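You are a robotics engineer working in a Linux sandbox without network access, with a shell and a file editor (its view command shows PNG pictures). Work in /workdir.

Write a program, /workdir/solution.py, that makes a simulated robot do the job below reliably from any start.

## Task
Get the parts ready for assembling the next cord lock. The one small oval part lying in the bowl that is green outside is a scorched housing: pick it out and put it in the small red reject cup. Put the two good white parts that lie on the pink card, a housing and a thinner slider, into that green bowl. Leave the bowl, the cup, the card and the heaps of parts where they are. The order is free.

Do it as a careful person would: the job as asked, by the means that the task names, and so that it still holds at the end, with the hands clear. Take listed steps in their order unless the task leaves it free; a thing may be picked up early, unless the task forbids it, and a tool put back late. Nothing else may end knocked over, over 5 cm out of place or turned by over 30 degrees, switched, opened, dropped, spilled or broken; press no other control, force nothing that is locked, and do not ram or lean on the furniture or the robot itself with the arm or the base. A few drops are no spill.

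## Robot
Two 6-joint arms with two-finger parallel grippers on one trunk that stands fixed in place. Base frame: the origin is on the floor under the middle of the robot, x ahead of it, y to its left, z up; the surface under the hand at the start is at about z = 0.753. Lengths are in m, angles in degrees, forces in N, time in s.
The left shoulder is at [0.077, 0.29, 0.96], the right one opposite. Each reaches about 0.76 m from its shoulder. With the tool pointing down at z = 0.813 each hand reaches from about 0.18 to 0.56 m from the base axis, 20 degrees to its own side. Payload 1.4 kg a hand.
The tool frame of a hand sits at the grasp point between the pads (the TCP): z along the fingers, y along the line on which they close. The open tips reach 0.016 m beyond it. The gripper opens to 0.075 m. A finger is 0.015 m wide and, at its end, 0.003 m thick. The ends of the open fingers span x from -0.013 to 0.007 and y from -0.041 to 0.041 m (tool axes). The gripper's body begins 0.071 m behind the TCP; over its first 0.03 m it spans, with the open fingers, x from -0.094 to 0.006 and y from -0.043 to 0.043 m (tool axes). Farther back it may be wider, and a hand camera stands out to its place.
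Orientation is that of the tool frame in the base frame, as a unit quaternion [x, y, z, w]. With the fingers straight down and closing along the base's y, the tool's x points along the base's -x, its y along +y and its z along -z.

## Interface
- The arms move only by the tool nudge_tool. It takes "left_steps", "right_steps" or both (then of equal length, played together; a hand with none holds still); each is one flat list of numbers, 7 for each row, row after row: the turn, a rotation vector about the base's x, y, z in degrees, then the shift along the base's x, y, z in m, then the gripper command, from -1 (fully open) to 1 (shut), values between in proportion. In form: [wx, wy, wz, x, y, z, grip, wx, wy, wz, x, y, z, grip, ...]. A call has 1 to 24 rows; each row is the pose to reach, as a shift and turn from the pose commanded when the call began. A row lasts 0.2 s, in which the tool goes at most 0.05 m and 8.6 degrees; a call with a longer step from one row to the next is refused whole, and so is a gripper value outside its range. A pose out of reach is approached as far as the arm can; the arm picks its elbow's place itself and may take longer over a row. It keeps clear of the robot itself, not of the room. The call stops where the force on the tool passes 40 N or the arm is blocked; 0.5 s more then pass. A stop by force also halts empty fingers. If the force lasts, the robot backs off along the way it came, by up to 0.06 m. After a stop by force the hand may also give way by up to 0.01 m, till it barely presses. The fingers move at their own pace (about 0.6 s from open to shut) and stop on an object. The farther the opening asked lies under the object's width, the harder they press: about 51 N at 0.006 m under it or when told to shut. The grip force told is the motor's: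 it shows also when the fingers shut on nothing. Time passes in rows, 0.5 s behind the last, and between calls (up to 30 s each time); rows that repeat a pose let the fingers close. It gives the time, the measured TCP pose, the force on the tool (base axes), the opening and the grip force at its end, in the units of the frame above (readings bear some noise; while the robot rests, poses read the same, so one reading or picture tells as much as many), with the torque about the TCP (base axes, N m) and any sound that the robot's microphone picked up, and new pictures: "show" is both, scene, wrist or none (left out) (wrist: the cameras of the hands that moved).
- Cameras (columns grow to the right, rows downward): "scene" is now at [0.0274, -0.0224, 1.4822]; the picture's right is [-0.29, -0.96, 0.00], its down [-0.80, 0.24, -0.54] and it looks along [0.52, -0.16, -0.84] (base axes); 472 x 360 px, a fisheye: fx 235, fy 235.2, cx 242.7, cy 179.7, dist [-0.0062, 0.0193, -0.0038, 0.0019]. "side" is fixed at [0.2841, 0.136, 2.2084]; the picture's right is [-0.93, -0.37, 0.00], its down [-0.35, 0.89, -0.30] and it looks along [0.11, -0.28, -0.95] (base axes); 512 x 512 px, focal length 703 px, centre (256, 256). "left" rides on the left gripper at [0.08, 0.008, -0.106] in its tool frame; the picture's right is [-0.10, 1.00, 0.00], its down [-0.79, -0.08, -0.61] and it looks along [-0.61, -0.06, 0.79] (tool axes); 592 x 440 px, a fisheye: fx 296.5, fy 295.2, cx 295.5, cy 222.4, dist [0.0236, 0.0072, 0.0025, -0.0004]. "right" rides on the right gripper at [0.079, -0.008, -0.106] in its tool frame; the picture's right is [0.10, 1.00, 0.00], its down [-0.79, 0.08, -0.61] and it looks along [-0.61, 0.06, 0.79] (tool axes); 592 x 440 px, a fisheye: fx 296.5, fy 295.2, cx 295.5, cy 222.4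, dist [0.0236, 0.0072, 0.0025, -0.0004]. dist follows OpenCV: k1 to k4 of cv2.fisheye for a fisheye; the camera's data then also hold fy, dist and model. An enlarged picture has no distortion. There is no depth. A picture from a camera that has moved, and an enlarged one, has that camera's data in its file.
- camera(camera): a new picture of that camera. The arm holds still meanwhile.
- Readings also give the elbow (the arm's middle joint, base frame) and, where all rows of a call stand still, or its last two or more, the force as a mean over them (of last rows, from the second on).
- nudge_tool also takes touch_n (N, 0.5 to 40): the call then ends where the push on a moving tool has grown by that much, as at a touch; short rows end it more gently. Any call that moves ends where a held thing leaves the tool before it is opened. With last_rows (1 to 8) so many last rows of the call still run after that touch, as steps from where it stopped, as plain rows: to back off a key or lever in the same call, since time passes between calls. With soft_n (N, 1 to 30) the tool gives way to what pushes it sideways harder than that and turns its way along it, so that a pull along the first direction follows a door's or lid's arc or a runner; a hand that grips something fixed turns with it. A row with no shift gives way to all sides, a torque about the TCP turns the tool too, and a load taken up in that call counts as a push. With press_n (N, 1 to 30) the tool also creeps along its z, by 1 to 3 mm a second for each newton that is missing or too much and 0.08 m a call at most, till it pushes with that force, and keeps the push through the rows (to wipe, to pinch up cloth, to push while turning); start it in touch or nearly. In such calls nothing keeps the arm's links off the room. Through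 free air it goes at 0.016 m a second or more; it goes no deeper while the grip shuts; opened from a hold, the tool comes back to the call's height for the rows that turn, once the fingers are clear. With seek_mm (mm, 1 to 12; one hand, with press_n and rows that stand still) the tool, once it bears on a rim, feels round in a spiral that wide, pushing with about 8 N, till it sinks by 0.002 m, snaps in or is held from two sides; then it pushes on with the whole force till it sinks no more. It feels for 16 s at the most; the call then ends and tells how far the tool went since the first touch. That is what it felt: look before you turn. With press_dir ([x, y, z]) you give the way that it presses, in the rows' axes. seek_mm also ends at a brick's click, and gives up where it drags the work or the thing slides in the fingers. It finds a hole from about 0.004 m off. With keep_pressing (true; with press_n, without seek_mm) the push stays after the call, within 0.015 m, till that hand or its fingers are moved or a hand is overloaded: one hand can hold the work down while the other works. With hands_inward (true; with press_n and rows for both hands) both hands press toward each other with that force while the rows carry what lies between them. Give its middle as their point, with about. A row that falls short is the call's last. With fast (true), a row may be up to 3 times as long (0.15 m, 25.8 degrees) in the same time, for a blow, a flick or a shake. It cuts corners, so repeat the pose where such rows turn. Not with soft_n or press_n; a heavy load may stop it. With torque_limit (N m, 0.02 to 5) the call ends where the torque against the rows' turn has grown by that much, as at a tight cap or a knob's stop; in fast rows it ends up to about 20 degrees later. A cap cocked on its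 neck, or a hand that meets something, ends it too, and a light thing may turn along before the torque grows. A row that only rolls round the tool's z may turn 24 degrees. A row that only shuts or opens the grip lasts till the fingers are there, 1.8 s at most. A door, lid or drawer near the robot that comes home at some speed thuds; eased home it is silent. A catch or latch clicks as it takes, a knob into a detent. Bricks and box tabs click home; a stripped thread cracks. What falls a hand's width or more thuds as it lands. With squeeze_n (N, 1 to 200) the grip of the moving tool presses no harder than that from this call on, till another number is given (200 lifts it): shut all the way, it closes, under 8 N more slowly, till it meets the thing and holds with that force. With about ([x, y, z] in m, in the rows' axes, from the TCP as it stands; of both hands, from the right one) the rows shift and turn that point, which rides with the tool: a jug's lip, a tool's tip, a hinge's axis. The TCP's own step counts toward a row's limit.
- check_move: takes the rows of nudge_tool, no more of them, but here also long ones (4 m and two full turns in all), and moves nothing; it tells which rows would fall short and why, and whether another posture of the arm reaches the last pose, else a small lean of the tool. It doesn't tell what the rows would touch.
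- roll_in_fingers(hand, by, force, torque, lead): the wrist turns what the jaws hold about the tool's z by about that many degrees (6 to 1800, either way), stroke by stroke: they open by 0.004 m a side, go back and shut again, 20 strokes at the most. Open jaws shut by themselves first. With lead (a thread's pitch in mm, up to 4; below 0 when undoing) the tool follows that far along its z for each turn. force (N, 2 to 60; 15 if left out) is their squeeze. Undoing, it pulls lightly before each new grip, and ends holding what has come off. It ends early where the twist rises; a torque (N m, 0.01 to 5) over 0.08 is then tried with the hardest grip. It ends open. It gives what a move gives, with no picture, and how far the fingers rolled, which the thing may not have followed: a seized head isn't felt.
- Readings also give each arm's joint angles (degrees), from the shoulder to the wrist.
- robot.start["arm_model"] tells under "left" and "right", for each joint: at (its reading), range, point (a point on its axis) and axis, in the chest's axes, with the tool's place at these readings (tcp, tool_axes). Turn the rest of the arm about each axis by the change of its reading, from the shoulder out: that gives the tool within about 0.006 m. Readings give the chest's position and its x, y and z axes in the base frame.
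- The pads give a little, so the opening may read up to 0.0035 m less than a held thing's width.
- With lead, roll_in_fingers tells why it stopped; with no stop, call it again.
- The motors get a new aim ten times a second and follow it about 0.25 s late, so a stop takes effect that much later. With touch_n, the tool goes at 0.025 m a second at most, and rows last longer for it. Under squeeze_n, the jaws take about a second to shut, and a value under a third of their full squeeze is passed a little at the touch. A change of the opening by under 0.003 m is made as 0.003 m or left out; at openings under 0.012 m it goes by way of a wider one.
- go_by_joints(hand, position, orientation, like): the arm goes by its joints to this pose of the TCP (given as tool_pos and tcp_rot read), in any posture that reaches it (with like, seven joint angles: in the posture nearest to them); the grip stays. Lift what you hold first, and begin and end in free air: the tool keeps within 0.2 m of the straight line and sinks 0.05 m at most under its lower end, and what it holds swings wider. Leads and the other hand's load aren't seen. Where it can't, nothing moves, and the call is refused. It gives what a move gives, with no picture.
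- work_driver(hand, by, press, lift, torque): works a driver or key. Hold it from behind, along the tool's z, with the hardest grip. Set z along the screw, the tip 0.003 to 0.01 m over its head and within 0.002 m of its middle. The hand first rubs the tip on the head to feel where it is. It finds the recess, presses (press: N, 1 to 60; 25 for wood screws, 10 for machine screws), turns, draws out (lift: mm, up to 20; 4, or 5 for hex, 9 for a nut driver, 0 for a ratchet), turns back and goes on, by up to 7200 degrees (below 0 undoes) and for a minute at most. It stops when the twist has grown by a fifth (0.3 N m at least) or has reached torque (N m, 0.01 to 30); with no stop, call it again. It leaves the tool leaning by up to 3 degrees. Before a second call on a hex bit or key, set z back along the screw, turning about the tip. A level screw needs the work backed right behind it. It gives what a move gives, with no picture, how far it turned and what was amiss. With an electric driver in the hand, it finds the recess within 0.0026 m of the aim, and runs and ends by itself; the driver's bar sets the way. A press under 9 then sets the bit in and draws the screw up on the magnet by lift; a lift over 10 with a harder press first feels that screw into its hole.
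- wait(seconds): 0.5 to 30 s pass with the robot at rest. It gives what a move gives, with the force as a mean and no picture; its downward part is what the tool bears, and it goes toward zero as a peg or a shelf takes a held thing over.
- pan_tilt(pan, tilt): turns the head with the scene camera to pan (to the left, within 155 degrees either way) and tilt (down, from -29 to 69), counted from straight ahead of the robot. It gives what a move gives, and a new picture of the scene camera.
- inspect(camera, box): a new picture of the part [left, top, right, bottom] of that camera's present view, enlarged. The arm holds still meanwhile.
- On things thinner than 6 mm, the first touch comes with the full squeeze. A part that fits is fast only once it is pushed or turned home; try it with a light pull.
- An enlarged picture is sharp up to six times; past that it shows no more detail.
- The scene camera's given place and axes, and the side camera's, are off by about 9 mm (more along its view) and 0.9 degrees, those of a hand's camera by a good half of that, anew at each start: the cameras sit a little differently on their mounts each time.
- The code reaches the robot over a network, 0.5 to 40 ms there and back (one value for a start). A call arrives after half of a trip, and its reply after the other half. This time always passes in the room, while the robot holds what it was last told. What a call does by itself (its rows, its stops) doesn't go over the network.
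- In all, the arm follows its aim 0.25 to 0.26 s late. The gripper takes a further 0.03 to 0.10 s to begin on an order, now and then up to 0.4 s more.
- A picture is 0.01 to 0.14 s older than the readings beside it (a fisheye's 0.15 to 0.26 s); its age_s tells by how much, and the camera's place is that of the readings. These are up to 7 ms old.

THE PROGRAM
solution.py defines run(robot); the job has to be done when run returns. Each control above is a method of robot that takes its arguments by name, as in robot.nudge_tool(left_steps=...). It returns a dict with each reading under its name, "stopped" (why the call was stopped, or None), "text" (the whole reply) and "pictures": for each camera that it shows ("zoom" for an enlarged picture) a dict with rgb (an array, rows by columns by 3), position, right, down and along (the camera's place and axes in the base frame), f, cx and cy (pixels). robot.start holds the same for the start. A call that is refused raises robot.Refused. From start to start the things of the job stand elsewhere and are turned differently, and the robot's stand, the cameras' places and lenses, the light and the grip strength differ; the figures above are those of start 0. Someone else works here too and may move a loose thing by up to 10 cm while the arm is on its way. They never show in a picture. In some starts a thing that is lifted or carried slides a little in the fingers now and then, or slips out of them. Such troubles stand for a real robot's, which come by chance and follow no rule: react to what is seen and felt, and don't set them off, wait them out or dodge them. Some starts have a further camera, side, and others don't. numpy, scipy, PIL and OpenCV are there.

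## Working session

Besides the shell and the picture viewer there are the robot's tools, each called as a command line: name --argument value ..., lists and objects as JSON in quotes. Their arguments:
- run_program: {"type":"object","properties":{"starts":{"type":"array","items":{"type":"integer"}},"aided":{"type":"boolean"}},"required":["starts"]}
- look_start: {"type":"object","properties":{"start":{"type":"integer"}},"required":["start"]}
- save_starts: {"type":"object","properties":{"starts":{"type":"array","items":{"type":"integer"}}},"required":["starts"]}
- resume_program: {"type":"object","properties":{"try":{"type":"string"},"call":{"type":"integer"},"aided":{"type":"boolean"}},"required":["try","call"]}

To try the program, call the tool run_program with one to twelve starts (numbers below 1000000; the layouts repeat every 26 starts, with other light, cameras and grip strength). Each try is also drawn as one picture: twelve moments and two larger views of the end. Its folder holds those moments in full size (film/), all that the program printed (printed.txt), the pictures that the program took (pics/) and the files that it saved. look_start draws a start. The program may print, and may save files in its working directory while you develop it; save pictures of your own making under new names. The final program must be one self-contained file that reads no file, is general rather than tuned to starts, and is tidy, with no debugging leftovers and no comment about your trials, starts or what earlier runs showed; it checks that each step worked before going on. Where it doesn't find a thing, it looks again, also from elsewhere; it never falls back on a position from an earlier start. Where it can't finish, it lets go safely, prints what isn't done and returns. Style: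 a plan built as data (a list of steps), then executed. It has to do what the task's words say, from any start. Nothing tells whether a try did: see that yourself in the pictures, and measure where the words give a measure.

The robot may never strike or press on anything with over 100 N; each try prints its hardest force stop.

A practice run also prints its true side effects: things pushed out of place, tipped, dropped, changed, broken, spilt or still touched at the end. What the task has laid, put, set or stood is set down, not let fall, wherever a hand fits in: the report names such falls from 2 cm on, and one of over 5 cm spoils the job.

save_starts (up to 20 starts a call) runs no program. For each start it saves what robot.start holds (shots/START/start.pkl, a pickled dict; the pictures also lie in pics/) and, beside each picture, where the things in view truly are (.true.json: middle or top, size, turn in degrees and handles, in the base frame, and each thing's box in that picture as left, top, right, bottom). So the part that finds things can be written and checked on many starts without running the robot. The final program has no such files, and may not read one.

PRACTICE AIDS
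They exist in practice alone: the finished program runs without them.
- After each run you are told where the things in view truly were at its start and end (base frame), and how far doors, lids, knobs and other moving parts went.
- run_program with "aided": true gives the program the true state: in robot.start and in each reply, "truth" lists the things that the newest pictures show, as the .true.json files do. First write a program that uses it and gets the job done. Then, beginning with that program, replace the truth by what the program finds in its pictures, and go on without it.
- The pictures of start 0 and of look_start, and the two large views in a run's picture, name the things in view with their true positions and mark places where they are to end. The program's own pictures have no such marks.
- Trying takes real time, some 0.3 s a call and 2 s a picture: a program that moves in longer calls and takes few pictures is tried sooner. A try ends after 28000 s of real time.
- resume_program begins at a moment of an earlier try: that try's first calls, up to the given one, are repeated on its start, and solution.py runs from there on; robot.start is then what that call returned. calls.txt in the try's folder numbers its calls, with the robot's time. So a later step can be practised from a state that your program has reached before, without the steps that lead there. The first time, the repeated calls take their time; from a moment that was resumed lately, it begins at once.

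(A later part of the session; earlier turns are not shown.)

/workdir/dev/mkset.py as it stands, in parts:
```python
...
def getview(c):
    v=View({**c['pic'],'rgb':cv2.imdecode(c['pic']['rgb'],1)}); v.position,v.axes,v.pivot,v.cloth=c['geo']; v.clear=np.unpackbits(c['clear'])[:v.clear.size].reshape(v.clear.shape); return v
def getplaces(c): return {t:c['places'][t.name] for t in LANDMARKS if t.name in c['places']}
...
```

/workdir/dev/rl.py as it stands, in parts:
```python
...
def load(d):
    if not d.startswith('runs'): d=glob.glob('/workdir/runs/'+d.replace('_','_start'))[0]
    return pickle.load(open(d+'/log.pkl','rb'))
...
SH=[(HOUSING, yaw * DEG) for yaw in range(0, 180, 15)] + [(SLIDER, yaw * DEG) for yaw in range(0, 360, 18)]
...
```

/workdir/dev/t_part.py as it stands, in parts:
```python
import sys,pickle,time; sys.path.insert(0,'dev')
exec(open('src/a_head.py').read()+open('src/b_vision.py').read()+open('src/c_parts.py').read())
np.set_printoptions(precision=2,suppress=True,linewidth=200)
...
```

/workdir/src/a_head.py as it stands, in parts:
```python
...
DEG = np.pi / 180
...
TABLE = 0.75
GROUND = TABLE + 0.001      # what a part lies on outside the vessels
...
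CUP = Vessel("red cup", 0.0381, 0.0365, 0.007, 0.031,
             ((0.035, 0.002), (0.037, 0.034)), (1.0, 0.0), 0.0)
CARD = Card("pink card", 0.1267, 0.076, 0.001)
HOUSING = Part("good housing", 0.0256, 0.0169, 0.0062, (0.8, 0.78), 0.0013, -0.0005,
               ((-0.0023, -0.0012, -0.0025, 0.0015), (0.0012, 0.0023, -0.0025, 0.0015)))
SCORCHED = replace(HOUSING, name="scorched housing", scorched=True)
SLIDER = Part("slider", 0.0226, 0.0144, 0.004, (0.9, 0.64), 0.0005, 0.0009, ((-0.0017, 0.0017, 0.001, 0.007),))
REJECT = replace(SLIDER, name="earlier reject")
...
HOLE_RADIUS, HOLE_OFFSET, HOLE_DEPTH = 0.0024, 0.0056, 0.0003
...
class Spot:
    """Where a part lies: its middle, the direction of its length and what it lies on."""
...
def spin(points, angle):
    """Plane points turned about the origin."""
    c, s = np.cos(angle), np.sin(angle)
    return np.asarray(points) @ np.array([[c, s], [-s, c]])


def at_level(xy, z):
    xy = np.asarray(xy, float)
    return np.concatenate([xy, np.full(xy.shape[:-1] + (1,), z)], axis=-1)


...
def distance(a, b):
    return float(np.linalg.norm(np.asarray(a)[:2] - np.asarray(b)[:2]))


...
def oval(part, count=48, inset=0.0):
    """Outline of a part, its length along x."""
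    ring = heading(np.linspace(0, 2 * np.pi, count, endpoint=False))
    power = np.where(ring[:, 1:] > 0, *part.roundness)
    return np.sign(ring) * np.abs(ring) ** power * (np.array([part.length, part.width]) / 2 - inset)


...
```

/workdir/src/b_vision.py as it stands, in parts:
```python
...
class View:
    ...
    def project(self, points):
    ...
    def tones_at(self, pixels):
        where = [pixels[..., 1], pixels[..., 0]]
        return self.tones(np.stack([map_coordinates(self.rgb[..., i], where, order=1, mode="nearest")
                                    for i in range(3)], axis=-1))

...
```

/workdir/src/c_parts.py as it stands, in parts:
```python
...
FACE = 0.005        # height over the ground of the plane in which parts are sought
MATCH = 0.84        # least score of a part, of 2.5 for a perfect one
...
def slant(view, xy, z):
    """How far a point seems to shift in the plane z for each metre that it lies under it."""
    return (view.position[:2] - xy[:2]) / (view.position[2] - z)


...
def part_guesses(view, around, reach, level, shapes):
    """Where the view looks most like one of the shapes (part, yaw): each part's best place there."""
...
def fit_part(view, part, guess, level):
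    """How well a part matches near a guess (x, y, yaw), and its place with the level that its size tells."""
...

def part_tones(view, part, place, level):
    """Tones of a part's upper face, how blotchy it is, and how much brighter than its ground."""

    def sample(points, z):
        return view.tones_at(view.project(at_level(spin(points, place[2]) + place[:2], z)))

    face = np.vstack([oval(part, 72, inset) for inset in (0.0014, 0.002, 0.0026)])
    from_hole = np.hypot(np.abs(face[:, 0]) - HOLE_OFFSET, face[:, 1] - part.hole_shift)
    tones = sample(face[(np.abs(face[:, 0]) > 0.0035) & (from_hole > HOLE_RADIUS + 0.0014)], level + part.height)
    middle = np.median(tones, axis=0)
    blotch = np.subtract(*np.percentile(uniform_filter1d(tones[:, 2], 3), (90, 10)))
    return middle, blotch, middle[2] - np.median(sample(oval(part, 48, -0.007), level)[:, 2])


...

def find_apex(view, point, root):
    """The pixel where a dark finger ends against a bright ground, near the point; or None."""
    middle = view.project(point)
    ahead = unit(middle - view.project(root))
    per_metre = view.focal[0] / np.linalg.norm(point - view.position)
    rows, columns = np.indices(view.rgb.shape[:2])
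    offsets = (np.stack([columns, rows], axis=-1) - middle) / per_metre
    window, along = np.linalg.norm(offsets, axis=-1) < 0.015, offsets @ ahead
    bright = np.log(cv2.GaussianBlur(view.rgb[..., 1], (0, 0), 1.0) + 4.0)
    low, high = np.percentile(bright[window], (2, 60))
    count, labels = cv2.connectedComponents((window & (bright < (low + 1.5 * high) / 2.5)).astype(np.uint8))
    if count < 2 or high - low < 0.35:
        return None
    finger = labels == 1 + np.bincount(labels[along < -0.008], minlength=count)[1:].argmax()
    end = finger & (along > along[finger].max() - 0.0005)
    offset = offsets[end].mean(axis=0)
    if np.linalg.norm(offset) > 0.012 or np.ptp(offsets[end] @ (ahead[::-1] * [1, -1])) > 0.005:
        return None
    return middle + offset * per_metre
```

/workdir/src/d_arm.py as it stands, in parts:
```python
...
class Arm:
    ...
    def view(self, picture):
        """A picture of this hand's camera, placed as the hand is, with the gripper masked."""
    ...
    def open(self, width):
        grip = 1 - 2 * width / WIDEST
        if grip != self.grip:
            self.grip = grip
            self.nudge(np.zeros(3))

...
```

```bash
cd /workdir && python - <<'P'
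def sub(f,a,b,n=1):
    s=open(f).read(); assert s.count(a)>=1,(f,a); s=s.replace(a,b) if n==0 else s.replace(a,b,n); open(f,'w').write(s)
sub('src/a_head.py','0.0256, 0.0169, 0.0062, (0.8, 0.78), 0.0013, -0.0005,','0.0257, 0.0169, 0.0063, (0.78, 0.83), 0.0013, -0.0007,')
sub('src/a_head.py','((-0.0023, -0.0012, -0.0025, 0.0015), (0.0012, 0.0023, -0.0025, 0.0015))','((-0.0022, -0.0012, -0.0027, 0.0013), (0.0012, 0.0022, -0.0027, 0.0013))')
sub('src/a_head.py','0.0226, 0.0144, 0.004, (0.9, 0.64)','0.0226, 0.014, 0.004, (0.84, 0.62)')
s=open('src/c_parts.py').read()
a=s.index('def part_tones'); b=s.index('def find_apex')
s=s[:a]+'''def part_tones(view, part, place):
    """Tones round the holes on a part's upper face."""
    face = np.vstack([oval(part, 72, inset) for inset in (0.0016, 0.0024, 0.0032)])
    from_hole = np.hypot(np.abs(face[:, 0]) - HOLE_OFFSET, face[:, 1] - part.hole_shift)
    face = spin(face[from_hole > HOLE_RADIUS + 0.0012], place[2]) + place[:2]
    return uniform_filter1d(view.tones_at(view.project(at_level(face, place[3] + part.height))), 3, axis=0)


def laid(view, part, place, level):
    """Where on that level a part lies whose face shows as at this place."""
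    return place[:2] + (level - place[3]) * slant(view, place, place[3] + part.height)


def ground(view, places, guess, level):
    """The vessel, if any, in which a guess made for that level lies, and the level that is there."""
    shift = slant(view, guess, level + FACE)
    for vessel in (vessel for vessel in VESSELS if vessel in places):
        if distance(guess[:2] + (TABLE + vessel.height - level - FACE) * shift, places[vessel]) < vessel.radius:
            off = distance(guess[:2] + (TABLE + vessel.floor - level) * shift, places[vessel])
            wall = np.interp(min(off, 0.65 * vessel.radius), *np.transpose(vessel.wall))
            return vessel, TABLE + max(vessel.floor, wall)
    return None, GROUND


def find_parts(view, places, around, reach, level):
    """The parts that a view shows near a point, best match first."""
    shapes = [(HOUSING, yaw * DEG) for yaw in range(0, 180, 15)] + [(SLIDER, yaw * DEG) for yaw in range(0, 360, 18)]
    spots = []
    for guesses in part_guesses(view, around, reach, level, shapes):
        vessel, floor = ground(view, places, guesses[HOUSING], level)
        moved = np.append((floor - level) * slant(view, guesses[HOUSING], level + FACE), 0.0)
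        score, place, part = max(((*fit_part(view, part, guess + moved, floor), part)
                                  for part, guess in guesses.items()), key=lambda fit: fit[0])
        tones = part_tones(view, part, place)
        if score < MATCH or not -0.35 < np.median(tones[:, 0]) < 0.15:
            continue
        if part is SLIDER and vessel is CUP:
            part = REJECT
        elif part is HOUSING and np.subtract(*np.percentile(tones[:, 2], (90, 10))) > 0.28:
            part = SCORCHED
        spots.append(Spot(part, laid(view, part, place, floor), place[2], floor, vessel, score))
    spots.sort(key=lambda spot: -spot.score)
    return [spot for i, spot in enumerate(spots) if all(distance(spot.xy, other.xy) > 0.013 for other in spots[:i])]


def track_part(view, spot, reach):
    """The spot of a known part, measured again; None if the view doesn't show it."""
    shapes = [(spot.part, spot.yaw + swing * DEG) for swing in range(-20, 21, 10)]
    fits = [fit_part(view, spot.part, guesses[spot.part], spot.level)
            for guesses in part_guesses(view, spot.xy, reach, spot.level, shapes)]
    score, place = max(fits, key=lambda fit: fit[0], default=(0.0, None))
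    if score < MATCH:
        return None
    return replace(spot, xy=laid(view, spot.part, place, spot.level), yaw=place[2], score=score)


'''+s[b:]
open('src/c_parts.py','w').write(s)
P
cd dev; python mkset.py /tmp/set2.pkl 006_0,006_2,010_4,011_4,012_4,014_6,015_6 2>&1 | tail -1
cat > t_find.py <<'P'
from mkset import *
out=[]
for f in sys.argv[1].split(','):
  for c in pickle.load(open(f,'rb')):
    if c['track']: continue
    v=getview(c); xy,reach,level=c['near']; P=getplaces(c); seen=[]
    for G in part_guesses(v,xy,reach,level,SH):
        ves,fl=ground(v,P,G[HOUSING],level); mv=np.append((fl-level)*slant(v,G[HOUSING],level+FACE),0)
        F=sorted([(*fit_part(v,p,g+mv,fl),p) for p,g in G.items()],key=lambda f:-f[0]); sc,pl,part=F[0]; T=part_tones(v,part,pl)
        seen.append((sc,F[1][0],pl,part.name,ves and ves.name,T,fl))
    seen.sort(key=lambda s:-s[0])
    for n,s in enumerate(seen):
        if all(distance(s[2],o[2])>0.013 for o in seen[:n]): out.append((f,c['r'],c['i'],*s))
pickle.dump(out,open('/tmp/found.pkl','wb'))
P
time python t_find.py /tmp/set1.pkl,/tmp/set2.pkl; cat > t_stat.py <<'P'
import pickle,numpy as np
np.set_printoptions(precision=2,suppress=True)
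O=pickle.load(open('/tmp/found.pkl','rb'))
print(np.histogram([o[3] for o in O],np.arange(0,2.3,0.1))[0])
for f,r,i,sc,s2,pl,name,ves,T,fl in O:
    b=np.subtract(*np.percentile(T[:,2],(90,10))); 
    if 0.7<sc<1.3 or (sc>0.7 and (ves or (name!='slider' and b>0.12))):
        d=T-np.median(T,0); 
        print(r,i,'%.2f/%.2f'%(sc,s2),name[-7:],(ves or '-')[-4:],'dz%.1f'%((pl[3]-fl)*1000),'r%.2f b%.2f'%(np.median(T[:,0]),b),'bl %.2f'%np.subtract(*np.percentile(T[:,1],(90,10))),'cov %.2f'%np.corrcoef(d[:,2],d[:,1]-d[:,0])[0,1],end=' | ')
P
python t_stat.py | fold -w 230
```

```text
30
[  0   0   4  21  89 103  26   4   0   0   0   0   1   1   6   6  20  28
  56  59 142  29]
007_0 9 1.66/0.96 housing bowl dz1.3 r-0.09 b0.51 bl 0.03 cov 0.89 | 007_0 18 1.70/0.92 housing bowl dz1.1 r-0.09 b0.49 bl 0.03 cov 0.90 | 007_0 20 1.67/0.90 housing bowl dz1.2 r-0.11 b0.49 bl 0.04 cov 0.34 | 007_0 26 1.49/0.92 ho
using bowl dz-0.6 r-0.11 b0.75 bl 0.07 cov 0.01 | 007_0 32 1.75/1.01 slider  cup dz2.1 r-0.11 b0.25 bl 0.02 cov -0.02 | 007_0 46 1.76/0.60 housing  cup dz2.3 r-0.07 b0.69 bl 0.05 cov 0.92 | 007_0 46 1.76/1.01 slider  cup dz1.3 r-0
.11 b0.27 bl 0.02 cov -0.19 | 007_0 57 1.73/0.98 housing - dz0.3 r-0.09 b0.14 bl 0.14 cov -0.97 | 007_0 61 1.52/1.06 housing - dz-1.6 r-0.08 b0.14 bl 0.10 cov -0.95 | 007_0 75 1.77/1.06 housing - dz1.2 r-0.09 b0.13 bl 0.13 cov -0.
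97 | 007_0 81 1.55/1.05 housing - dz-1.7 r-0.08 b0.16 bl 0.13 cov -0.96 | 007_0 95 1.75/0.81 housing - dz1.1 r-0.09 b0.14 bl 0.09 cov -0.95 | 007_0 102 1.52/0.99 housing - dz-1.5 r-0.08 b0.14 bl 0.11 cov -0.95 | 007_0 118 1.53/1.0
9 housing - dz-1.7 r-0.07 b0.15 bl 0.15 cov -0.97 | 007_0 136 1.52/1.06 housing - dz-1.7 r-0.08 b0.13 bl 0.09 cov -0.97 | 007_0 161 1.87/0.97 housing - dz-2.3 r-0.15 b0.36 bl 0.03 cov -0.94 | 007_0 186 1.86/0.97 housing - dz-3.2 r
-0.15 b0.33 bl 0.03 cov -0.91 | 007_0 201 1.82/1.05 housing - dz1.3 r-0.09 b0.13 bl 0.08 cov -0.95 | 007_0 208 1.69/1.18 housing - dz-2.3 r-0.07 b0.15 bl 0.10 cov -0.97 | 007_0 235 1.71/1.16 housing - dz-1.9 r-0.08 b0.15 bl 0.12 c
ov -0.96 | 007_0 251 1.69/1.13 housing - dz-1.8 r-0.08 b0.15 bl 0.11 cov -0.97 | 007_0 267 1.68/1.16 housing - dz-2.1 r-0.08 b0.14 bl 0.12 cov -0.98 | 007_0 278 1.86/1.05 housing - dz0.5 r-0.09 b0.12 bl 0.08 cov -0.96 | 007_0 283 
1.67/1.17 housing - dz-2.0 r-0.08 b0.15 bl 0.13 cov -0.98 | 007_0 303 1.79/0.88 housing - dz2.9 r-0.12 b0.14 bl 0.09 cov -0.95 | 008_0 9 1.67/0.94 housing bowl dz1.5 r-0.10 b0.52 bl 0.03 cov 0.89 | 008_0 18 1.70/0.89 housing bowl 
dz0.8 r-0.09 b0.48 bl 0.03 cov 0.90 | 008_0 33 1.75/0.97 slider  cup dz2.0 r-0.10 b0.24 bl 0.02 cov -0.14 | 008_0 50 1.71/0.99 slider  cup dz1.5 r-0.10 b0.21 bl 0.02 cov -0.35 | 008_0 50 1.69/0.97 housing  cup dz0.7 r-0.06 b0.66 b
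l 0.04 cov 0.86 | 008_0 107 1.75/1.24 housing bowl dz0.8 r-0.10 b0.11 bl 0.02 cov -0.13 | 008_0 181 1.86/1.18 slider bowl dz1.0 r-0.15 b0.15 bl 0.02 cov -0.80 | 008_0 181 1.79/1.06 housing bowl dz0.1 r-0.13 b0.17 bl 0.02 cov -0.62
 | 008_0 183 1.73/1.07 housing bowl dz1.1 r-0.13 b0.17 bl 0.02 cov -0.70 | 008_0 184 1.75/1.07 housing bowl dz1.5 r-0.14 b0.21 bl 0.03 cov -0.69 | 008_0 190 1.81/1.04 housing bowl dz2.2 r-0.12 b0.19 bl 0.02 cov -0.65 | 008_0 190 1
.79/1.20 slider bowl dz1.6 r-0.13 b0.12 bl 0.02 cov -0.65 | 008_0 195 1.80/1.09 housing bowl dz1.0 r-0.12 b0.18 bl 0.02 cov -0.62 | 008_0 195 1.77/1.23 slider bowl dz0.9 r-0.13 b0.11 bl 0.01 cov -0.83 | 008_0 197 1.82/1.05 housing
 bowl dz2.0 r-0.13 b0.19 bl 0.02 cov -0.78 | 008_0 198 1.82/1.01 housing bowl dz0.7 r-0.13 b0.21 bl 0.03 cov -0.75 | 008_0 201 0.78/0.45 slider - dz0.1 r0.38 b0.75 bl 0.03 cov -1.00 | 008_0 205 1.82/1.16 slider bowl dz0.5 r-0.14 b
0.13 bl 0.02 cov -0.83 | 008_0 205 1.81/1.09 housing bowl dz2.3 r-0.12 b0.19 bl 0.02 cov -0.55 | 008_0 214 1.85/1.21 housing bowl dz1.7 r-0.08 b0.20 bl 0.02 cov -0.56 | 008_0 214 1.83/1.13 slider bowl dz0.2 r-0.08 b0.09 bl 0.01 co
v 0.04 | 008_0 217 1.93/1.21 housing bowl dz1.3 r-0.08 b0.17 bl 0.02 cov -0.75 | 008_0 217 1.85/1.12 slider bowl dz2.1 r-0.09 b0.12 bl 0.02 cov -0.03 | 008_11 8 1.63/1.06 housing bowl dz0.3 r-0.08 b0.38 bl 0.05 cov 0.84 | 008_11 1
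7 1.83/0.93 housing bowl dz1.9 r-0.10 b0.54 bl 0.04 cov 0.93 | 008_11 37 1.50/0.72 slider  cup dz1.7 r-0.10 b0.30 bl 0.02 cov 0.11 | 008_11 58 1.69/0.99 housing  cup dz1.8 r-0.12 b0.72 bl 0.04 cov 0.92 | 008_11 58 1.66/0.79 slider
  cup dz2.1 r-0.13 b0.31 bl 0.02 cov 0.04 | 008_11 118 1.81/1.21 housing bowl dz1.6 r-0.11 b0.22 bl 0.02 cov -0.06 | 008_11 121 0.73/0.40 slider - dz0.2 r-0.01 b1.19 bl 0.16 cov 0.18 | 008_11 166 0.72/0.64 slider - dz0.5 r0.05 b0.
91 bl 0.12 cov -0.37 | 008_11 257 1.84/1.20 housing bowl dz2.1 r-0.12 b0.22 bl 0.02 cov -0.06 | 013_4 163 1.46/0.81 housing - dz0.9 r-0.11 b1.39 bl 0.13 cov 0.50 | 013_13 45 2.05/1.11 housing - dz2.3 r-0.12 b0.13 bl 0.06 cov -0.91
 | 013_13 73 2.05/1.16 housing - dz2.3 r-0.12 b0.13 bl 0.06 cov -0.91 | 013_13 283 1.21/0.60 housing - dz1.6 r-0.11 b1.42 bl 0.10 cov 0.74 | 014_6 113 0.74/0.38 housing - dz1.7 r-0.13 b0.79 bl 0.04 cov -0.73 | 
real	3m19.637s
user	3m14.304s
sys	0m0.370s
```

```bash
cd /workdir/dev && cat > t_stat.py <<'P'
import pickle,numpy as np
O=pickle.load(open('/tmp/found.pkl','rb'))
G={}
for f,r,i,sc,s2,pl,name,ves,T,fl in O:
    if sc>1 and name!='slider':
        T=T[np.argsort(T[:,2])]; n=len(T); d=T[:n//5].mean(0)-T[n//2:].mean(0)
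        G.setdefault((r,ves),[]).append((round(-d[2],2),round(d[0]-d[1],3)))
for k,v in G.items(): print(k,[(float(a),float(b)) for a,b in sorted(v)[::max(1,len(v)//7)]+[max(v)]])
P
python t_stat.py | sed 's/\([0-9]\.[0-9][0-9][0-9]\)[0-9]*/\1/g' | fold -w 230
```

```text
('007_0', 'green bowl') [(0.460, 0.039), (0.519, 0.108), (0.519, 0.115), (0.740, -0.002), (0.740, -0.002)]
('007_0', 'red cup') [(0.639, 0.143), (0.639, 0.143)]
('007_0', None) [(0.029, -0.017), (0.029, -0.008), (0.039, -0.014), (0.039, -0.009), (0.050, -0.017), (0.079, -0.120), (0.109, -0.128), (0.270, -0.025), (0.319, -0.035)]
('008_0', 'green bowl') [(0.079, -0.014), (0.129, -0.020), (0.140, -0.028), (0.150, -0.037), (0.150, -0.024), (0.150, -0.020), (0.150, -0.017), (0.159, -0.016), (0.170, -0.028), (0.180, -0.032), (0.189, -0.028), (0.519, 0.104), (0
.519, 0.112), (0.519, 0.112)]
('008_0', 'red cup') [(0.639, 0.111), (0.639, 0.111)]
('008_0', None) [(0.039, -0.020), (0.070, -0.059), (0.070, -0.059)]
('008_11', 'green bowl') [(0.189, -0.006), (0.189, -0.001), (0.409, 0.164), (0.550, 0.149), (0.550, 0.149)]
('008_11', 'red cup') [(0.709, 0.137), (0.709, 0.137)]
('008_11', None) [(0.029, 0.023), (0.039, 0.016), (0.039, 0.016)]
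('009_4', None) [(0.029, -0.020), (0.029, -0.008), (0.029, -0.004), (0.039, -0.043), (0.039, -0.035), (0.050, -0.046), (0.050, -0.046), (0.050, -0.039), (0.070, -0.071), (0.070, -0.071)]
('009_13', None) [(0.039, -0.013), (0.050, -0.023), (0.059, -0.056), (0.070, -0.050), (0.079, -0.061), (0.090, -0.068), (0.090, -0.068)]
('013_4', None) [(0.029, -0.026), (0.039, -0.026), (0.039, -0.025), (0.039, -0.023), (0.039, -0.019), (0.039, -0.013), (0.039, -0.010), (0.059, -0.046), (0.059, -0.016), (0.070, -0.028), (0.070, -0.027), (0.070, -0.017), (1.429, 0
.076), (1.429, 0.076)]
('013_13', None) [(0.039, -0.024), (0.039, -0.023), (0.050, -0.027), (0.050, -0.024), (0.059, -0.035), (0.059, -0.019), (0.059, -0.017), (0.079, -0.057), (0.079, -0.057), (0.079, -0.054), (0.109, -0.075), (0.119, -0.082), (1.549, 
0.116), (1.549, 0.116)]
('010_4', None) [(0.039, -0.013), (0.039, -0.003), (0.039, -0.003)]
('011_4', None) [(0.039, -0.017), (0.050, -0.002), (0.050, -0.002)]
('012_4', None) [(0.039, -0.009), (0.039, -0.0), (0.039, 0.004), (0.050, -0.014), (0.050, -0.014)]
('014_6', None) [(0.039, -0.048), (0.039, -0.017), (0.039, -0.008), (0.050, -0.004), (0.050, 0.017), (0.059, -0.028), (0.059, 0.039), (0.059, 0.039)]
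('015_6', None) [(0.039, -0.048), (0.039, -0.048)]
```

```bash
cd /workdir && cat dev/x_grip.py; sed -n 18,60p runs/013_start4/notes.txt | cut -c1-170
```

```text
def truth(job, name='cord lock slider'):
    arm = job.arm
    box = frame(arm.eye, np.array([APEX + (a, b, 0) for a in (-.025, .025) for b in (-.025, .025)]))
    r = job.robot.inspect(camera=arm.side, box=box)
    ts = [t for t in r['truth'] if t['name'] == name]
    if not ts: return 'none'
    t = min(ts, key=lambda t: distance(t['centre'], arm.position))
    return '#%d dz %.0f t%d' % (len(LOG) - 1, (t['centre'][2] - arm.tip_height) * 1000, t['tilt'])
def trial(job, lean, quarter, squeeze, unload=0):
    global SQUEEZE
    SQUEEZE = squeeze
    arm = job.arm
    spot = job.spots[SLIDER]
    opts = [o for o in grasp_options(spot, []) if abs(o[1] - lean * DEG) < 0.01 and (o[2] > 0.035) == bool(quarter)]
    g = best_stance(arm, spot, opts, job.places)
    if g is None: return print('no stance', lean, quarter)
    arm.open(g.opening); arm.travel(g.pose(spot.xy, HOVER)); job.look(); spot = job.sight(spot, 0.05)
    spot = job.straddle(spot, g)
    out = [f'lean {lean} q{quarter} sq {squeeze} un {unload} yaw {g.yaw / DEG:.0f} miss {mm(spin(arm.miss(g.pose(spot.xy, spot.level))[0][:2], -g.yaw))} mount {mm(arm.mount)}']
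    try:
        if unload: arm.nudge(UP * unload / 1000)
        arm.shut(); out.append('op %.1f F %.0f ' % (arm.opening * 1000, arm.reading('gripper_force')) + truth(job))
        if arm.holding:
            arm.lift(GROUND + 0.015); out.append(truth(job))
            arm.reply = job.robot.wait(seconds=15); out.append('op %.1f ' % (arm.opening * 1000) + truth(job))
            for k in range(2):
                arm.nudge(np.zeros(3), (0, 0, (-1) ** k * 0.4))
            out.append('op %.1f ' % (arm.opening * 1000) + truth(job))
            arm.touch_down(g.pose(spot.xy, spot.level))
    except Mishap as e:
        out.append('LOST')
    print(' | '.join(out))
    arm.open(g.opening); arm.lift()
def _run(robot):
    job = Job(robot); job.survey(); job.calibrate(); job.locate(SLIDER, CARD, BOWL)
    for t in TRIALS:
        try: trial(job, *t)
        except Mishap as e: print(t, e); job.recover(); job.locate(SLIDER, CARD, BOWL)
 18  24.5 parts [481.  -92.9] 0.05 | good hou@[478.3 -50.1] 92 - 1.50 | slider@[480.3 -90. ] 94 - 1.22
 19  27.6    nudge [ -3.1   2.9 -70.6] got [ -1.9   3.6 -66.1] tw [-1.4  0.6  0.6] tip z 25.4 F [-2.2 -2.5  1.6] op 26.4
 20  27.6 track slider@[479.8 -89. ] 95 - 1.17
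 21  29.1    nudge [-1.7  0.3 -6. ] got [-2.1 -0.3 -9.8] tw [-0.1  0.3 -0.2] tip z 15.7 F [1.7 0.5 0.1] op 26.4
 22  30.5    nudge [ 0.4  0.6 -6. ] got [-0.2  1.9 -3.5] tw [ 0.  -0.  -0.2] tip z 12.2 F [-3.4 -2.7  1.3] op 26.4
 23  31.8    nudge [ 0.6 -1.3 -6. ] got [-0.8 -1.7 -7.2] tw [ 0.  -0.  -0.3] tip z 4.8 F [-4.4 -3.   1.7] op 26.4
 24  33.2    nudge [ 1.4  0.4 -6. ] got [ 0.3  0.1 -0.4] tw [ 0.3 -0.6 -0.1] tip z 4.5 F [-2.5 -0.5  3.8] op 26.2
 25  34.5    nudge [ 0.  0. -6.] got [ 0.  -0.3 -0.4] tw [ 0. -0.  0.] tip z 4.1 F [-4.1 -1.8  4.7] op 26.2
 26  35.9    nudge [ 0.  0. -6.] got [-0.1  0.3 -0.4] tw [ 0. -0.  0.] tip z 3.7 F [-2.  -0.8  7.4] op 26.2
 26  35.9 TOUCH miss [ 1.2  0.3 -2.8] [ 0.3 -0.3  0.4]
 26  35.9 feel [ 1.9 -2.1 -5.7]
 27  35.9 track slider@[480.8 -91. ] 94 - 1.07
 28  37.7    nudge [ 0.  0. 26.] got [-0.7  0.4  1.6] tw [0. 0. 0.] tip z 2.6 F [0.6 0.3 1.9] op 26.4
 29  39.2    nudge [ 0.   0.  24.4] got [-0.8 -1.5 17.6] tw [0. 0. 0.] tip z 20.0 F [-0.3  0.1 -1.3] op 26.4
 30  40.6    nudge [ 4.9 -2.  -6. ] got [ 5.3  0.6 -2.2] tw [ 0.5 -0.8  0.4] tip z 18.0 F [ 2.6  2.3 -0.1] op 26.4
 31  41.9    nudge [-0. -0. -6.] got [ 1.3  0.9 -1.6] tw [-0.  0.  0.] tip z 16.2 F [3.4 2.  0.2] op 26.4
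 32  43.3    nudge [-0. -0. -6.] got [ 0.7  0.6 -2.9] tw [-0.  0. -0.] tip z 13.2 F [1.6 1.5 0.1] op 26.4
 33  44.6    nudge [-2.4 -4.1 -6. ] got [-0.6 -4.7 -2.6] tw [-0.5  1.2 -0.1] tip z 10.8 F [-3.7 -1.1  0.4] op 26.4
 34  46.0    nudge [-1.8  0.6 -6. ] got [-2.7 -0.8 -7.1] tw [-0.3  0.6  0.1] tip z 3.8 F [-4.3 -1.5  1.1] op 26.4
 35  47.3    nudge [ 0.  0. -6.] got [ 0.1 -0.1 -2. ] tw [ 0. -0. -0.] tip z 1.8 F [-5.8 -3.7  2.7] op 26.4
 36  48.7    nudge [ 0.  0. -6.] got [ 0.   0.2 -0.3] tw [ 0. -0.  0.] tip z 1.5 F [-3.4 -2.1  3.8] op 26.4
 37  50.0    nudge [ 0.  0. -6.] got [ 0.2 -0.2 -0.6] tw [ 0. -0.  0.] tip z 0.9 F [-4.9 -2.3  6.4] op 26.2
 37  50.0 TOUCH miss [ 0.6  1.5 -0. ] [ 0.3 -0.3  0. ]
 37  50.0 feel [ 1.9 -2.1 -5.6]
 38  50.0 track slider@[480.8 -91.7] 95 - 1.04
 38  50.0 STRADDLE [0.7 0.3]
 39  51.5    nudge [0. 0. 0.] got [ 3.   0.3 -0.1] tw [0. 0. 0.] tip z 0.9 F [-3.6 -1.3  5.9] op 17.5
 40  52.7    nudge [0. 0. 0.] got [-0.2  0.2  0. ] tw [0. 0. 0.] tip z 0.9 F [-3.4 -1.9  6.2] op 13.7
 41  54.2    nudge [ 0.  0. 30.] got [-7.9 -4.4  3.1] tw [0. 0. 0.] tip z 3.7 F [-1.5 -0.8 -0.9] op 13.7
 42  55.4    nudge [0. 0. 8.] got [1.7 0.7 6.5] tw [0. 0. 0.] tip z 10.3 F [ 1.9  0.7 -1.4] op 13.7
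 43  56.7    nudge [0. 0. 0.] got [1.6 0.8 4.1] tw [0. 0. 0.] tip z 14.4 F [ 9.6  5.8 -2. ] op 13.5
 44  57.9    nudge [0. 0. 0.] got [-0.6  0.4 -0.5] tw [0. 0. 0.] tip z 13.9 F [ 3.3  1.2 -0.7] op 13.1
 45  59.0    nudge [0. 0. 0.] got [0. 0. 0.] tw [0. 0. 0.] tip z 13.9 F [ 2.4  1.6 -1.7] op 13.1
 46  60.2    nudge [0. 0. 0.] got [ 0.2 -0.2  0. ] tw [0. 0. 0.] tip z 13.9 F [ 2.9  1.6 -0.4] op 12.9
 47  61.5    nudge [ 1.9  2.9 -6. ] got [ 2.4  3.3 -4.8] tw [ 0.9 -1.3  0.1] tip z 9.4 F [ 3.5  1.6 -0.4] op 12.9
 48  62.9    nudge [-0.5 -0.4 -6. ] got [-0.1  0.1 -3.7] tw [ 0.1  0.  -0.1] tip z 5.7 F [1.1 0.3 0.2] op 12.9
 49  64.2    nudge [-0.4 -0.5 -6. ] got [ 0.7 -0.5 -2.9] tw [-0.3  0.1  0. ] tip z 2.7 F [0.4 0.3 1.1] op 12.9
 50  65.5    nudge [-0. -0. -6.] got [ 1.5  1.7 -0.4] tw [-0.  0.  0.] tip z 2.2 F [-0.5  0.   1.8] op 12.9
 51  66.9    nudge [-0. -0. -6.] got [ 0.3 -0.5 -0.4] tw [-0.  0. -0.] tip z 1.8 F [1.4 0.3 3.9] op 12.9
 52  68.2    nudge [-0. -0. -6.] got [ 0.1  0.1 -0.5] tw [-0.  0.  0.] tip z 1.3 F [0.6 0.6 5.8] op 12.9
 52  68.2 TOUCH miss [-3.  -1.3 -0.5] [-0.6  0.9  0.1]
 53  69.6    nudge [0. 0. 0.] got [3.4 0.5 0.1] tw [0. 0. 0.] tip z 1.0 F [-3.4 -2.1  5.2] op 26.0
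 54  71.1    nudge [ 0.  0. 31.] got [-8.2 -4.2  5.3] tw [0. 0. 0.] tip z 6.7 F [ 0.9  2.  -3.3] op 26.0
```

```bash
cd /workdir && cat dev/x_pop.py | head -50; for r in 009_start4 009_start13 013_start4 013_start13; do echo $r; cut -c1-260 runs/$r/printed.txt; done; grep -nE "SHUT|!!|STRADDLE|TOUCH" runs/008_start0/notes.txt | cut -c1-150
```

```text
def trial(job, lean, quarter, press, mode):
    arm = job.arm
    spot = job.spots[SLIDER]
    yaws = [spot.yaw + k * np.pi / 2 for k in range(-3, 4) if k % 2 == quarter]
    now = np.arctan2(*(-arm.rotation[1::-1, 0]))
    yaw = max(yaws, key=lambda y: np.cos(y - (60 * DEG if not quarter else 0)))
    w = SLIDER.length if quarter else SLIDER.width
    g = Stance(arm, yaw, lean * DEG, round(w + 0.012, 3), np.zeros(2), 0)
    arm.open(g.opening)
    if np.linalg.norm(arm.miss(g.pose(spot.xy, spot.level))[1]) > 25 * DEG or distance(arm.position, spot.xy) > 0.02:
        arm.travel(g.pose(spot.xy, HOVER)); job.look(); spot = job.sight(spot, 0.05)
    spot = job.straddle(spot, g); job.spots[SLIDER] = spot
    out = [f'lean {lean} q{quarter} press {press} mode {mode} miss {mm(spin(arm.miss(g.pose(spot.xy, spot.level))[0][:2], -g.yaw))} roll {np.arcsin(arm.rotation[2, 1]) / DEG:.1f}']
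    try:
        z = arm.position[2]
        if press: arm.nudge(-UP * press / 1000)
        out.append('Fz %.0f sank %.1f' % (arm.reading('contact_force')[2], (z - arm.position[2]) * 1000))
        z = arm.position[2]
        if mode == 'pos':
            arm.open(w + 0.003); arm.open(w - 0.0015)
        else:
            arm.grip = 1.0; arm.nudge(np.zeros(3), squeeze_n=mode)
        out.append('rose %.1f op %.1f/%.0f' % ((arm.position[2] - z) * 1000, arm.opening * 1000, arm.reading('gripper_force')))
        if arm.opening > 0.005:
            arm.nudge(UP * (0.03 + press / 1000)); 
            if arm.tip_height < GROUND + 0.004: arm.nudge(UP * 0.008)
            out.append('h %.0f' % ((arm.tip_height - GROUND) * 1000))
            for sq in (20, 30, 40, 200):
                arm.grip = 1.0; arm.nudge(np.zeros(3), squeeze_n=sq)
                out.append('%.1f/%.0f' % (arm.opening * 1000, arm.reading('gripper_force')))
            arm.touch_down(g.pose(spot.xy, spot.level))
    except Mishap as e:
        out.append('LOST')
    print(' | '.join(out))
    arm.open(g.opening); arm.lift(GROUND + 0.025)
    job.spots[SLIDER] = job.sight(spot, 0.04)
def _run(robot):
    job = Job(robot); job.survey(); job.calibrate(); job.locate(SLIDER, CARD, BOWL)
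    for t in TRIALS:
        try: trial(job, *t)
        except Mishap as e: print(t, e); job.recover(); job.locate(SLIDER, CARD, BOWL)
009_start4
lean 10 q0 sq 20 un 0 yaw 91 miss [-1.4  0.7] mount [ 2.4 -2.2 -6.7] | op 13.5 F 15 #40 dz 2 t1 | #43 dz 1 t2 | op 13.5 #45 dz 1 t2 | op 13.5 #48 dz 1 t1
lean 10 q0 sq 6 un 0 yaw 94 miss [-0.  -1.2] mount [ 2.  -2.1 -6. ] | op 0.0 F 32 #72 dz 1 t1
lean 10 q0 sq 200 un 0 yaw 92 miss [-1.2  0.6] mount [ 1.9 -2.1 -5.8] | op 0.0 F 41 #89 dz 0 t0
lean 0 q0 sq 20 un 0 yaw 90 miss [-2.2  0.3] mount [ 2.  -2.1 -5.9] | op 13.7 F 16 #107 dz 2 t0 | #110 dz 0 t2 | op 13.7 #112 dz 0 t2 | op 13.7 #115 dz 0 t1
lean 0 q0 sq 6 un 0 yaw 80 miss [0.4 1. ] mount [ 2.3 -2.2 -6.5] | op 14.1 F 7 #137 dz 2 t0 | #140 dz 1 t2 | op 14.1 #142 dz 1 t2 | op 13.9 #145 dz 1 t1
(25, 0, 20) the right hand meets the ground at a wrong height
lean 0 q1 sq 20 un 0 yaw 355 miss [-1.7 -0. ] mount [  4.8  -2.6 -10.7] | op 21.9 F 16 #204 dz 6 t0 | #207 dz 4 t2 | op 21.9 #209 dz 4 t2 | op 21.9 #212 dz 5 t2 | LOST
robot s 334, calls 218, real s 525
009_start13
lean 10 q0 sq 20 un 0 yaw 92 miss [-2.3  0.5] mount [-5.   0.  10.6] | op 13.5 F 18 #30 dz 2 t1 | #33 dz 1 t2 | op 13.5 #35 dz 1 t2 | op 13.5 #38 dz 1 t1
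lean 10 q0 sq 6 un 0 yaw 94 miss [-1.7  0.5] mount [-5.5  0.1 11.4] | op 13.9 F 6 #62 dz 2 t2 | LOST
lean 10 q0 sq 200 un 0 yaw 94 miss [-0.6 -2.8] mount [-5.7  0.1 11.7] | LOST
lean 0 q0 sq 20 un 0 yaw 280 miss [-0.5 -1.8] mount [-5.5  0.1 11.4] | op 0.0 F 3 #97 dz 2 t0
no stance 0 0
lean 25 q0 sq 20 un 0 yaw 58 miss [ 2.9 -1.9] mount [-4.4 -0.1  9.5] | op 0.0 F 1 #126 dz 0 t0
no stance 0 1
robot s 185, calls 130, real s 269
013_start4
lean 0 q0 press 0 mode pos miss [0.7 0.3] roll 0.3 | Fz 6 sank 0.0 | rose -0.1 op 13.7/7 | h 9 | 13.5/16 | 13.1/31 | 13.1/31 | 12.9/53
lean 0 q0 press 25 mode pos miss [-0.7  0. ] roll -0.1 | Fz 16 sank 2.2 | rose 0.5 op 13.9/6 | h 3 | 13.5/16 | 13.3/31 | 13.3/31 | 13.1/53
lean -6 q0 press 0 mode pos miss [-0.  -1.5] roll 0.4 | Fz 7 sank 0.0 | rose 0.2 op 13.9/6 | h 8 | 13.5/19 | 13.3/31 | 13.3/31 | 13.1/53
(-6, 0, 0, 'pos') the slider isn't seen where it lay
lean -12 q0 press 0 mode pos miss [ 0.8 -0.5] roll 0.2 | Fz 3 sank 0.0 | rose 0.3 op 13.7/5 | LOST
lean 6 q0 press 0 mode pos miss [-2.8  0.1] roll 0.0 | Fz 7 sank 0.0 | rose -0.1 op 13.9/7 | h 6 | 13.5/16 | 13.3/31 | 13.3/31 | 13.1/53
lean 12 q0 press 25 mode pos miss [-0.8 -1.2] roll 0.6 | Fz 17 sank 1.8 | LOST
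lean 0 q0 press 25 mode 20 miss [-1.   2.2] roll -0.8 | Fz 14 sank 1.9 | rose -0.1 op 13.5/15 | h 9 | 13.5/16 | 13.1/31 | 13.1/30 | 12.9/54
(0, 0, 25, 20) the slider isn't seen where it lay
lean 0 q1 press 0 mode pos miss [0.9 0.6] roll 0.1 | Fz 3 sank 0.0 | rose -0.3 op 22.0/6 | h 17 | 21.9/19 | 21.7/31 | 21.7/30 | 21.5/52
(-6, 1, 0, 'pos') the right arm doesn't get to its place
robot s 334, calls 267, real s 484
013_start13
lean 0 q0 press 0 mode pos miss [ 0.1 -1.4] roll -0.0 | Fz 10 sank 0.0 | rose 0.0 op 13.7/6 | h 6 | 13.5/18 | 13.1/29 | 13.1/50 | 13.1/50
lean 0 q0 press 25 mode pos miss [-0.7 -0.1] roll -0.1 | Fz 15 sank 1.6 | rose 0.3 op 13.9/6 | h 10 | 13.5/19 | 13.3/29 | 13.1/50 | 13.1/50
lean -6 q0 press 0 mode pos miss [-1.3 -2. ] roll -0.3 | Fz 4 sank 0.0 | rose -0.1 op 13.9/6 | h 12 | 13.5/18 | 13.3/30 | 13.1/50 | 13.1/50
lean -12 q0 press 0 mode pos miss [ 0.4 -0.3] roll -1.3 | Fz 6 sank 0.0 | rose 0.3 op 11.6/4 | h 10 | 0.0/29 | 0.0/29 | 0.0/29 | 0.0/29
lean 6 q0 press 0 mode pos miss [-1.   2.6] roll -0.9 | Fz 7 sank 0.0 | rose 0.6 op 13.9/6 | h 7 | 13.5/18 | 13.3/29 | 13.1/50 | 13.1/50
(6, 0, 0, 'pos') the slider isn't seen where it lay
lean 12 q0 press 25 mode pos miss [-2.1 -0.9] roll 0.1 | Fz 16 sank 1.5 | rose 0.9 op 12.7/1 | h 4 | 0.0/39 | 0.0/39 | 0.0/39 | 0.0/39
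lean 0 q0 press 25 mode 20 miss [-0.9 -0.7] roll -0.3 | Fz 12 sank 1.5 | rose -0.3 op 13.5/20 | h 13 | 13.5/19 | 13.3/29 | 13.1/50 | 13.1/50
(0, 1, 0, 'pos') the right arm doesn't get to its place
(-6, 1, 0, 'pos') the right arm doesn't get to its place
robot s 393, calls 335, real s 533
30: 25  34.1 TOUCH miss [-2.4 -1.7 -1.9] [-0.3  0.3  0.3]
33: 26  34.1 STRADDLE [-2.3  2.1]
35: 27  36.2 SHUT 16.2 18.9
55: 44  60.6 TOUCH miss [ 0.8 -0.4 -1.5] [ 0.  -0.4 -0.2]
87: 67  90.7 TOUCH miss [-1.5 -0.6 -0.8] [-0.3  0.2 -0.1]
100: 78 104.7 TOUCH miss [1.  0.4 0. ] [ 0.2 -0.1 -0.3]
103: 79 104.7 STRADDLE [-0.5 -2.7]
105: 80 107.2 SHUT 16.0 19.7
126: 97 128.9 TOUCH miss [-0.  -1.1 -0.4] [-0.1  0.  -0. ]
160:125 174.7 TOUCH miss [ 2.3  0.7 -0.1] [ 0.1 -0.5 -0.1]
163:126 174.7 STRADDLE [-1.8  2.4]
165:127 177.2 SHUT 13.4 20.3
166:128 180.0 !! play the right arm stopped: stopped in row 10 (right hand): the held thing left the tool; the commanded pose is now the measured one
192:149 210.6 TOUCH miss [0.9 0.  0.4] [ 0.   0.1 -0.1]
195:150 210.6 STRADDLE [-0.4 -0.1]
196:151 213.7 !! play the right arm stopped: stopped in row 1 (right hand): the held thing left the tool; the commanded pose is now the measured one
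221:171 243.7 TOUCH miss [-0.3 -0.2 -0.3] [-0.5  0.1 -0.1]
224:172 243.7 STRADDLE [ 0.1 -0.4]
226:173 246.2 SHUT 13.4 19.0
230:176 254.5 !! play the right arm stopped: stopped in row 17 (right hand): the held thing left the tool; the commanded pose is now the measured one
```

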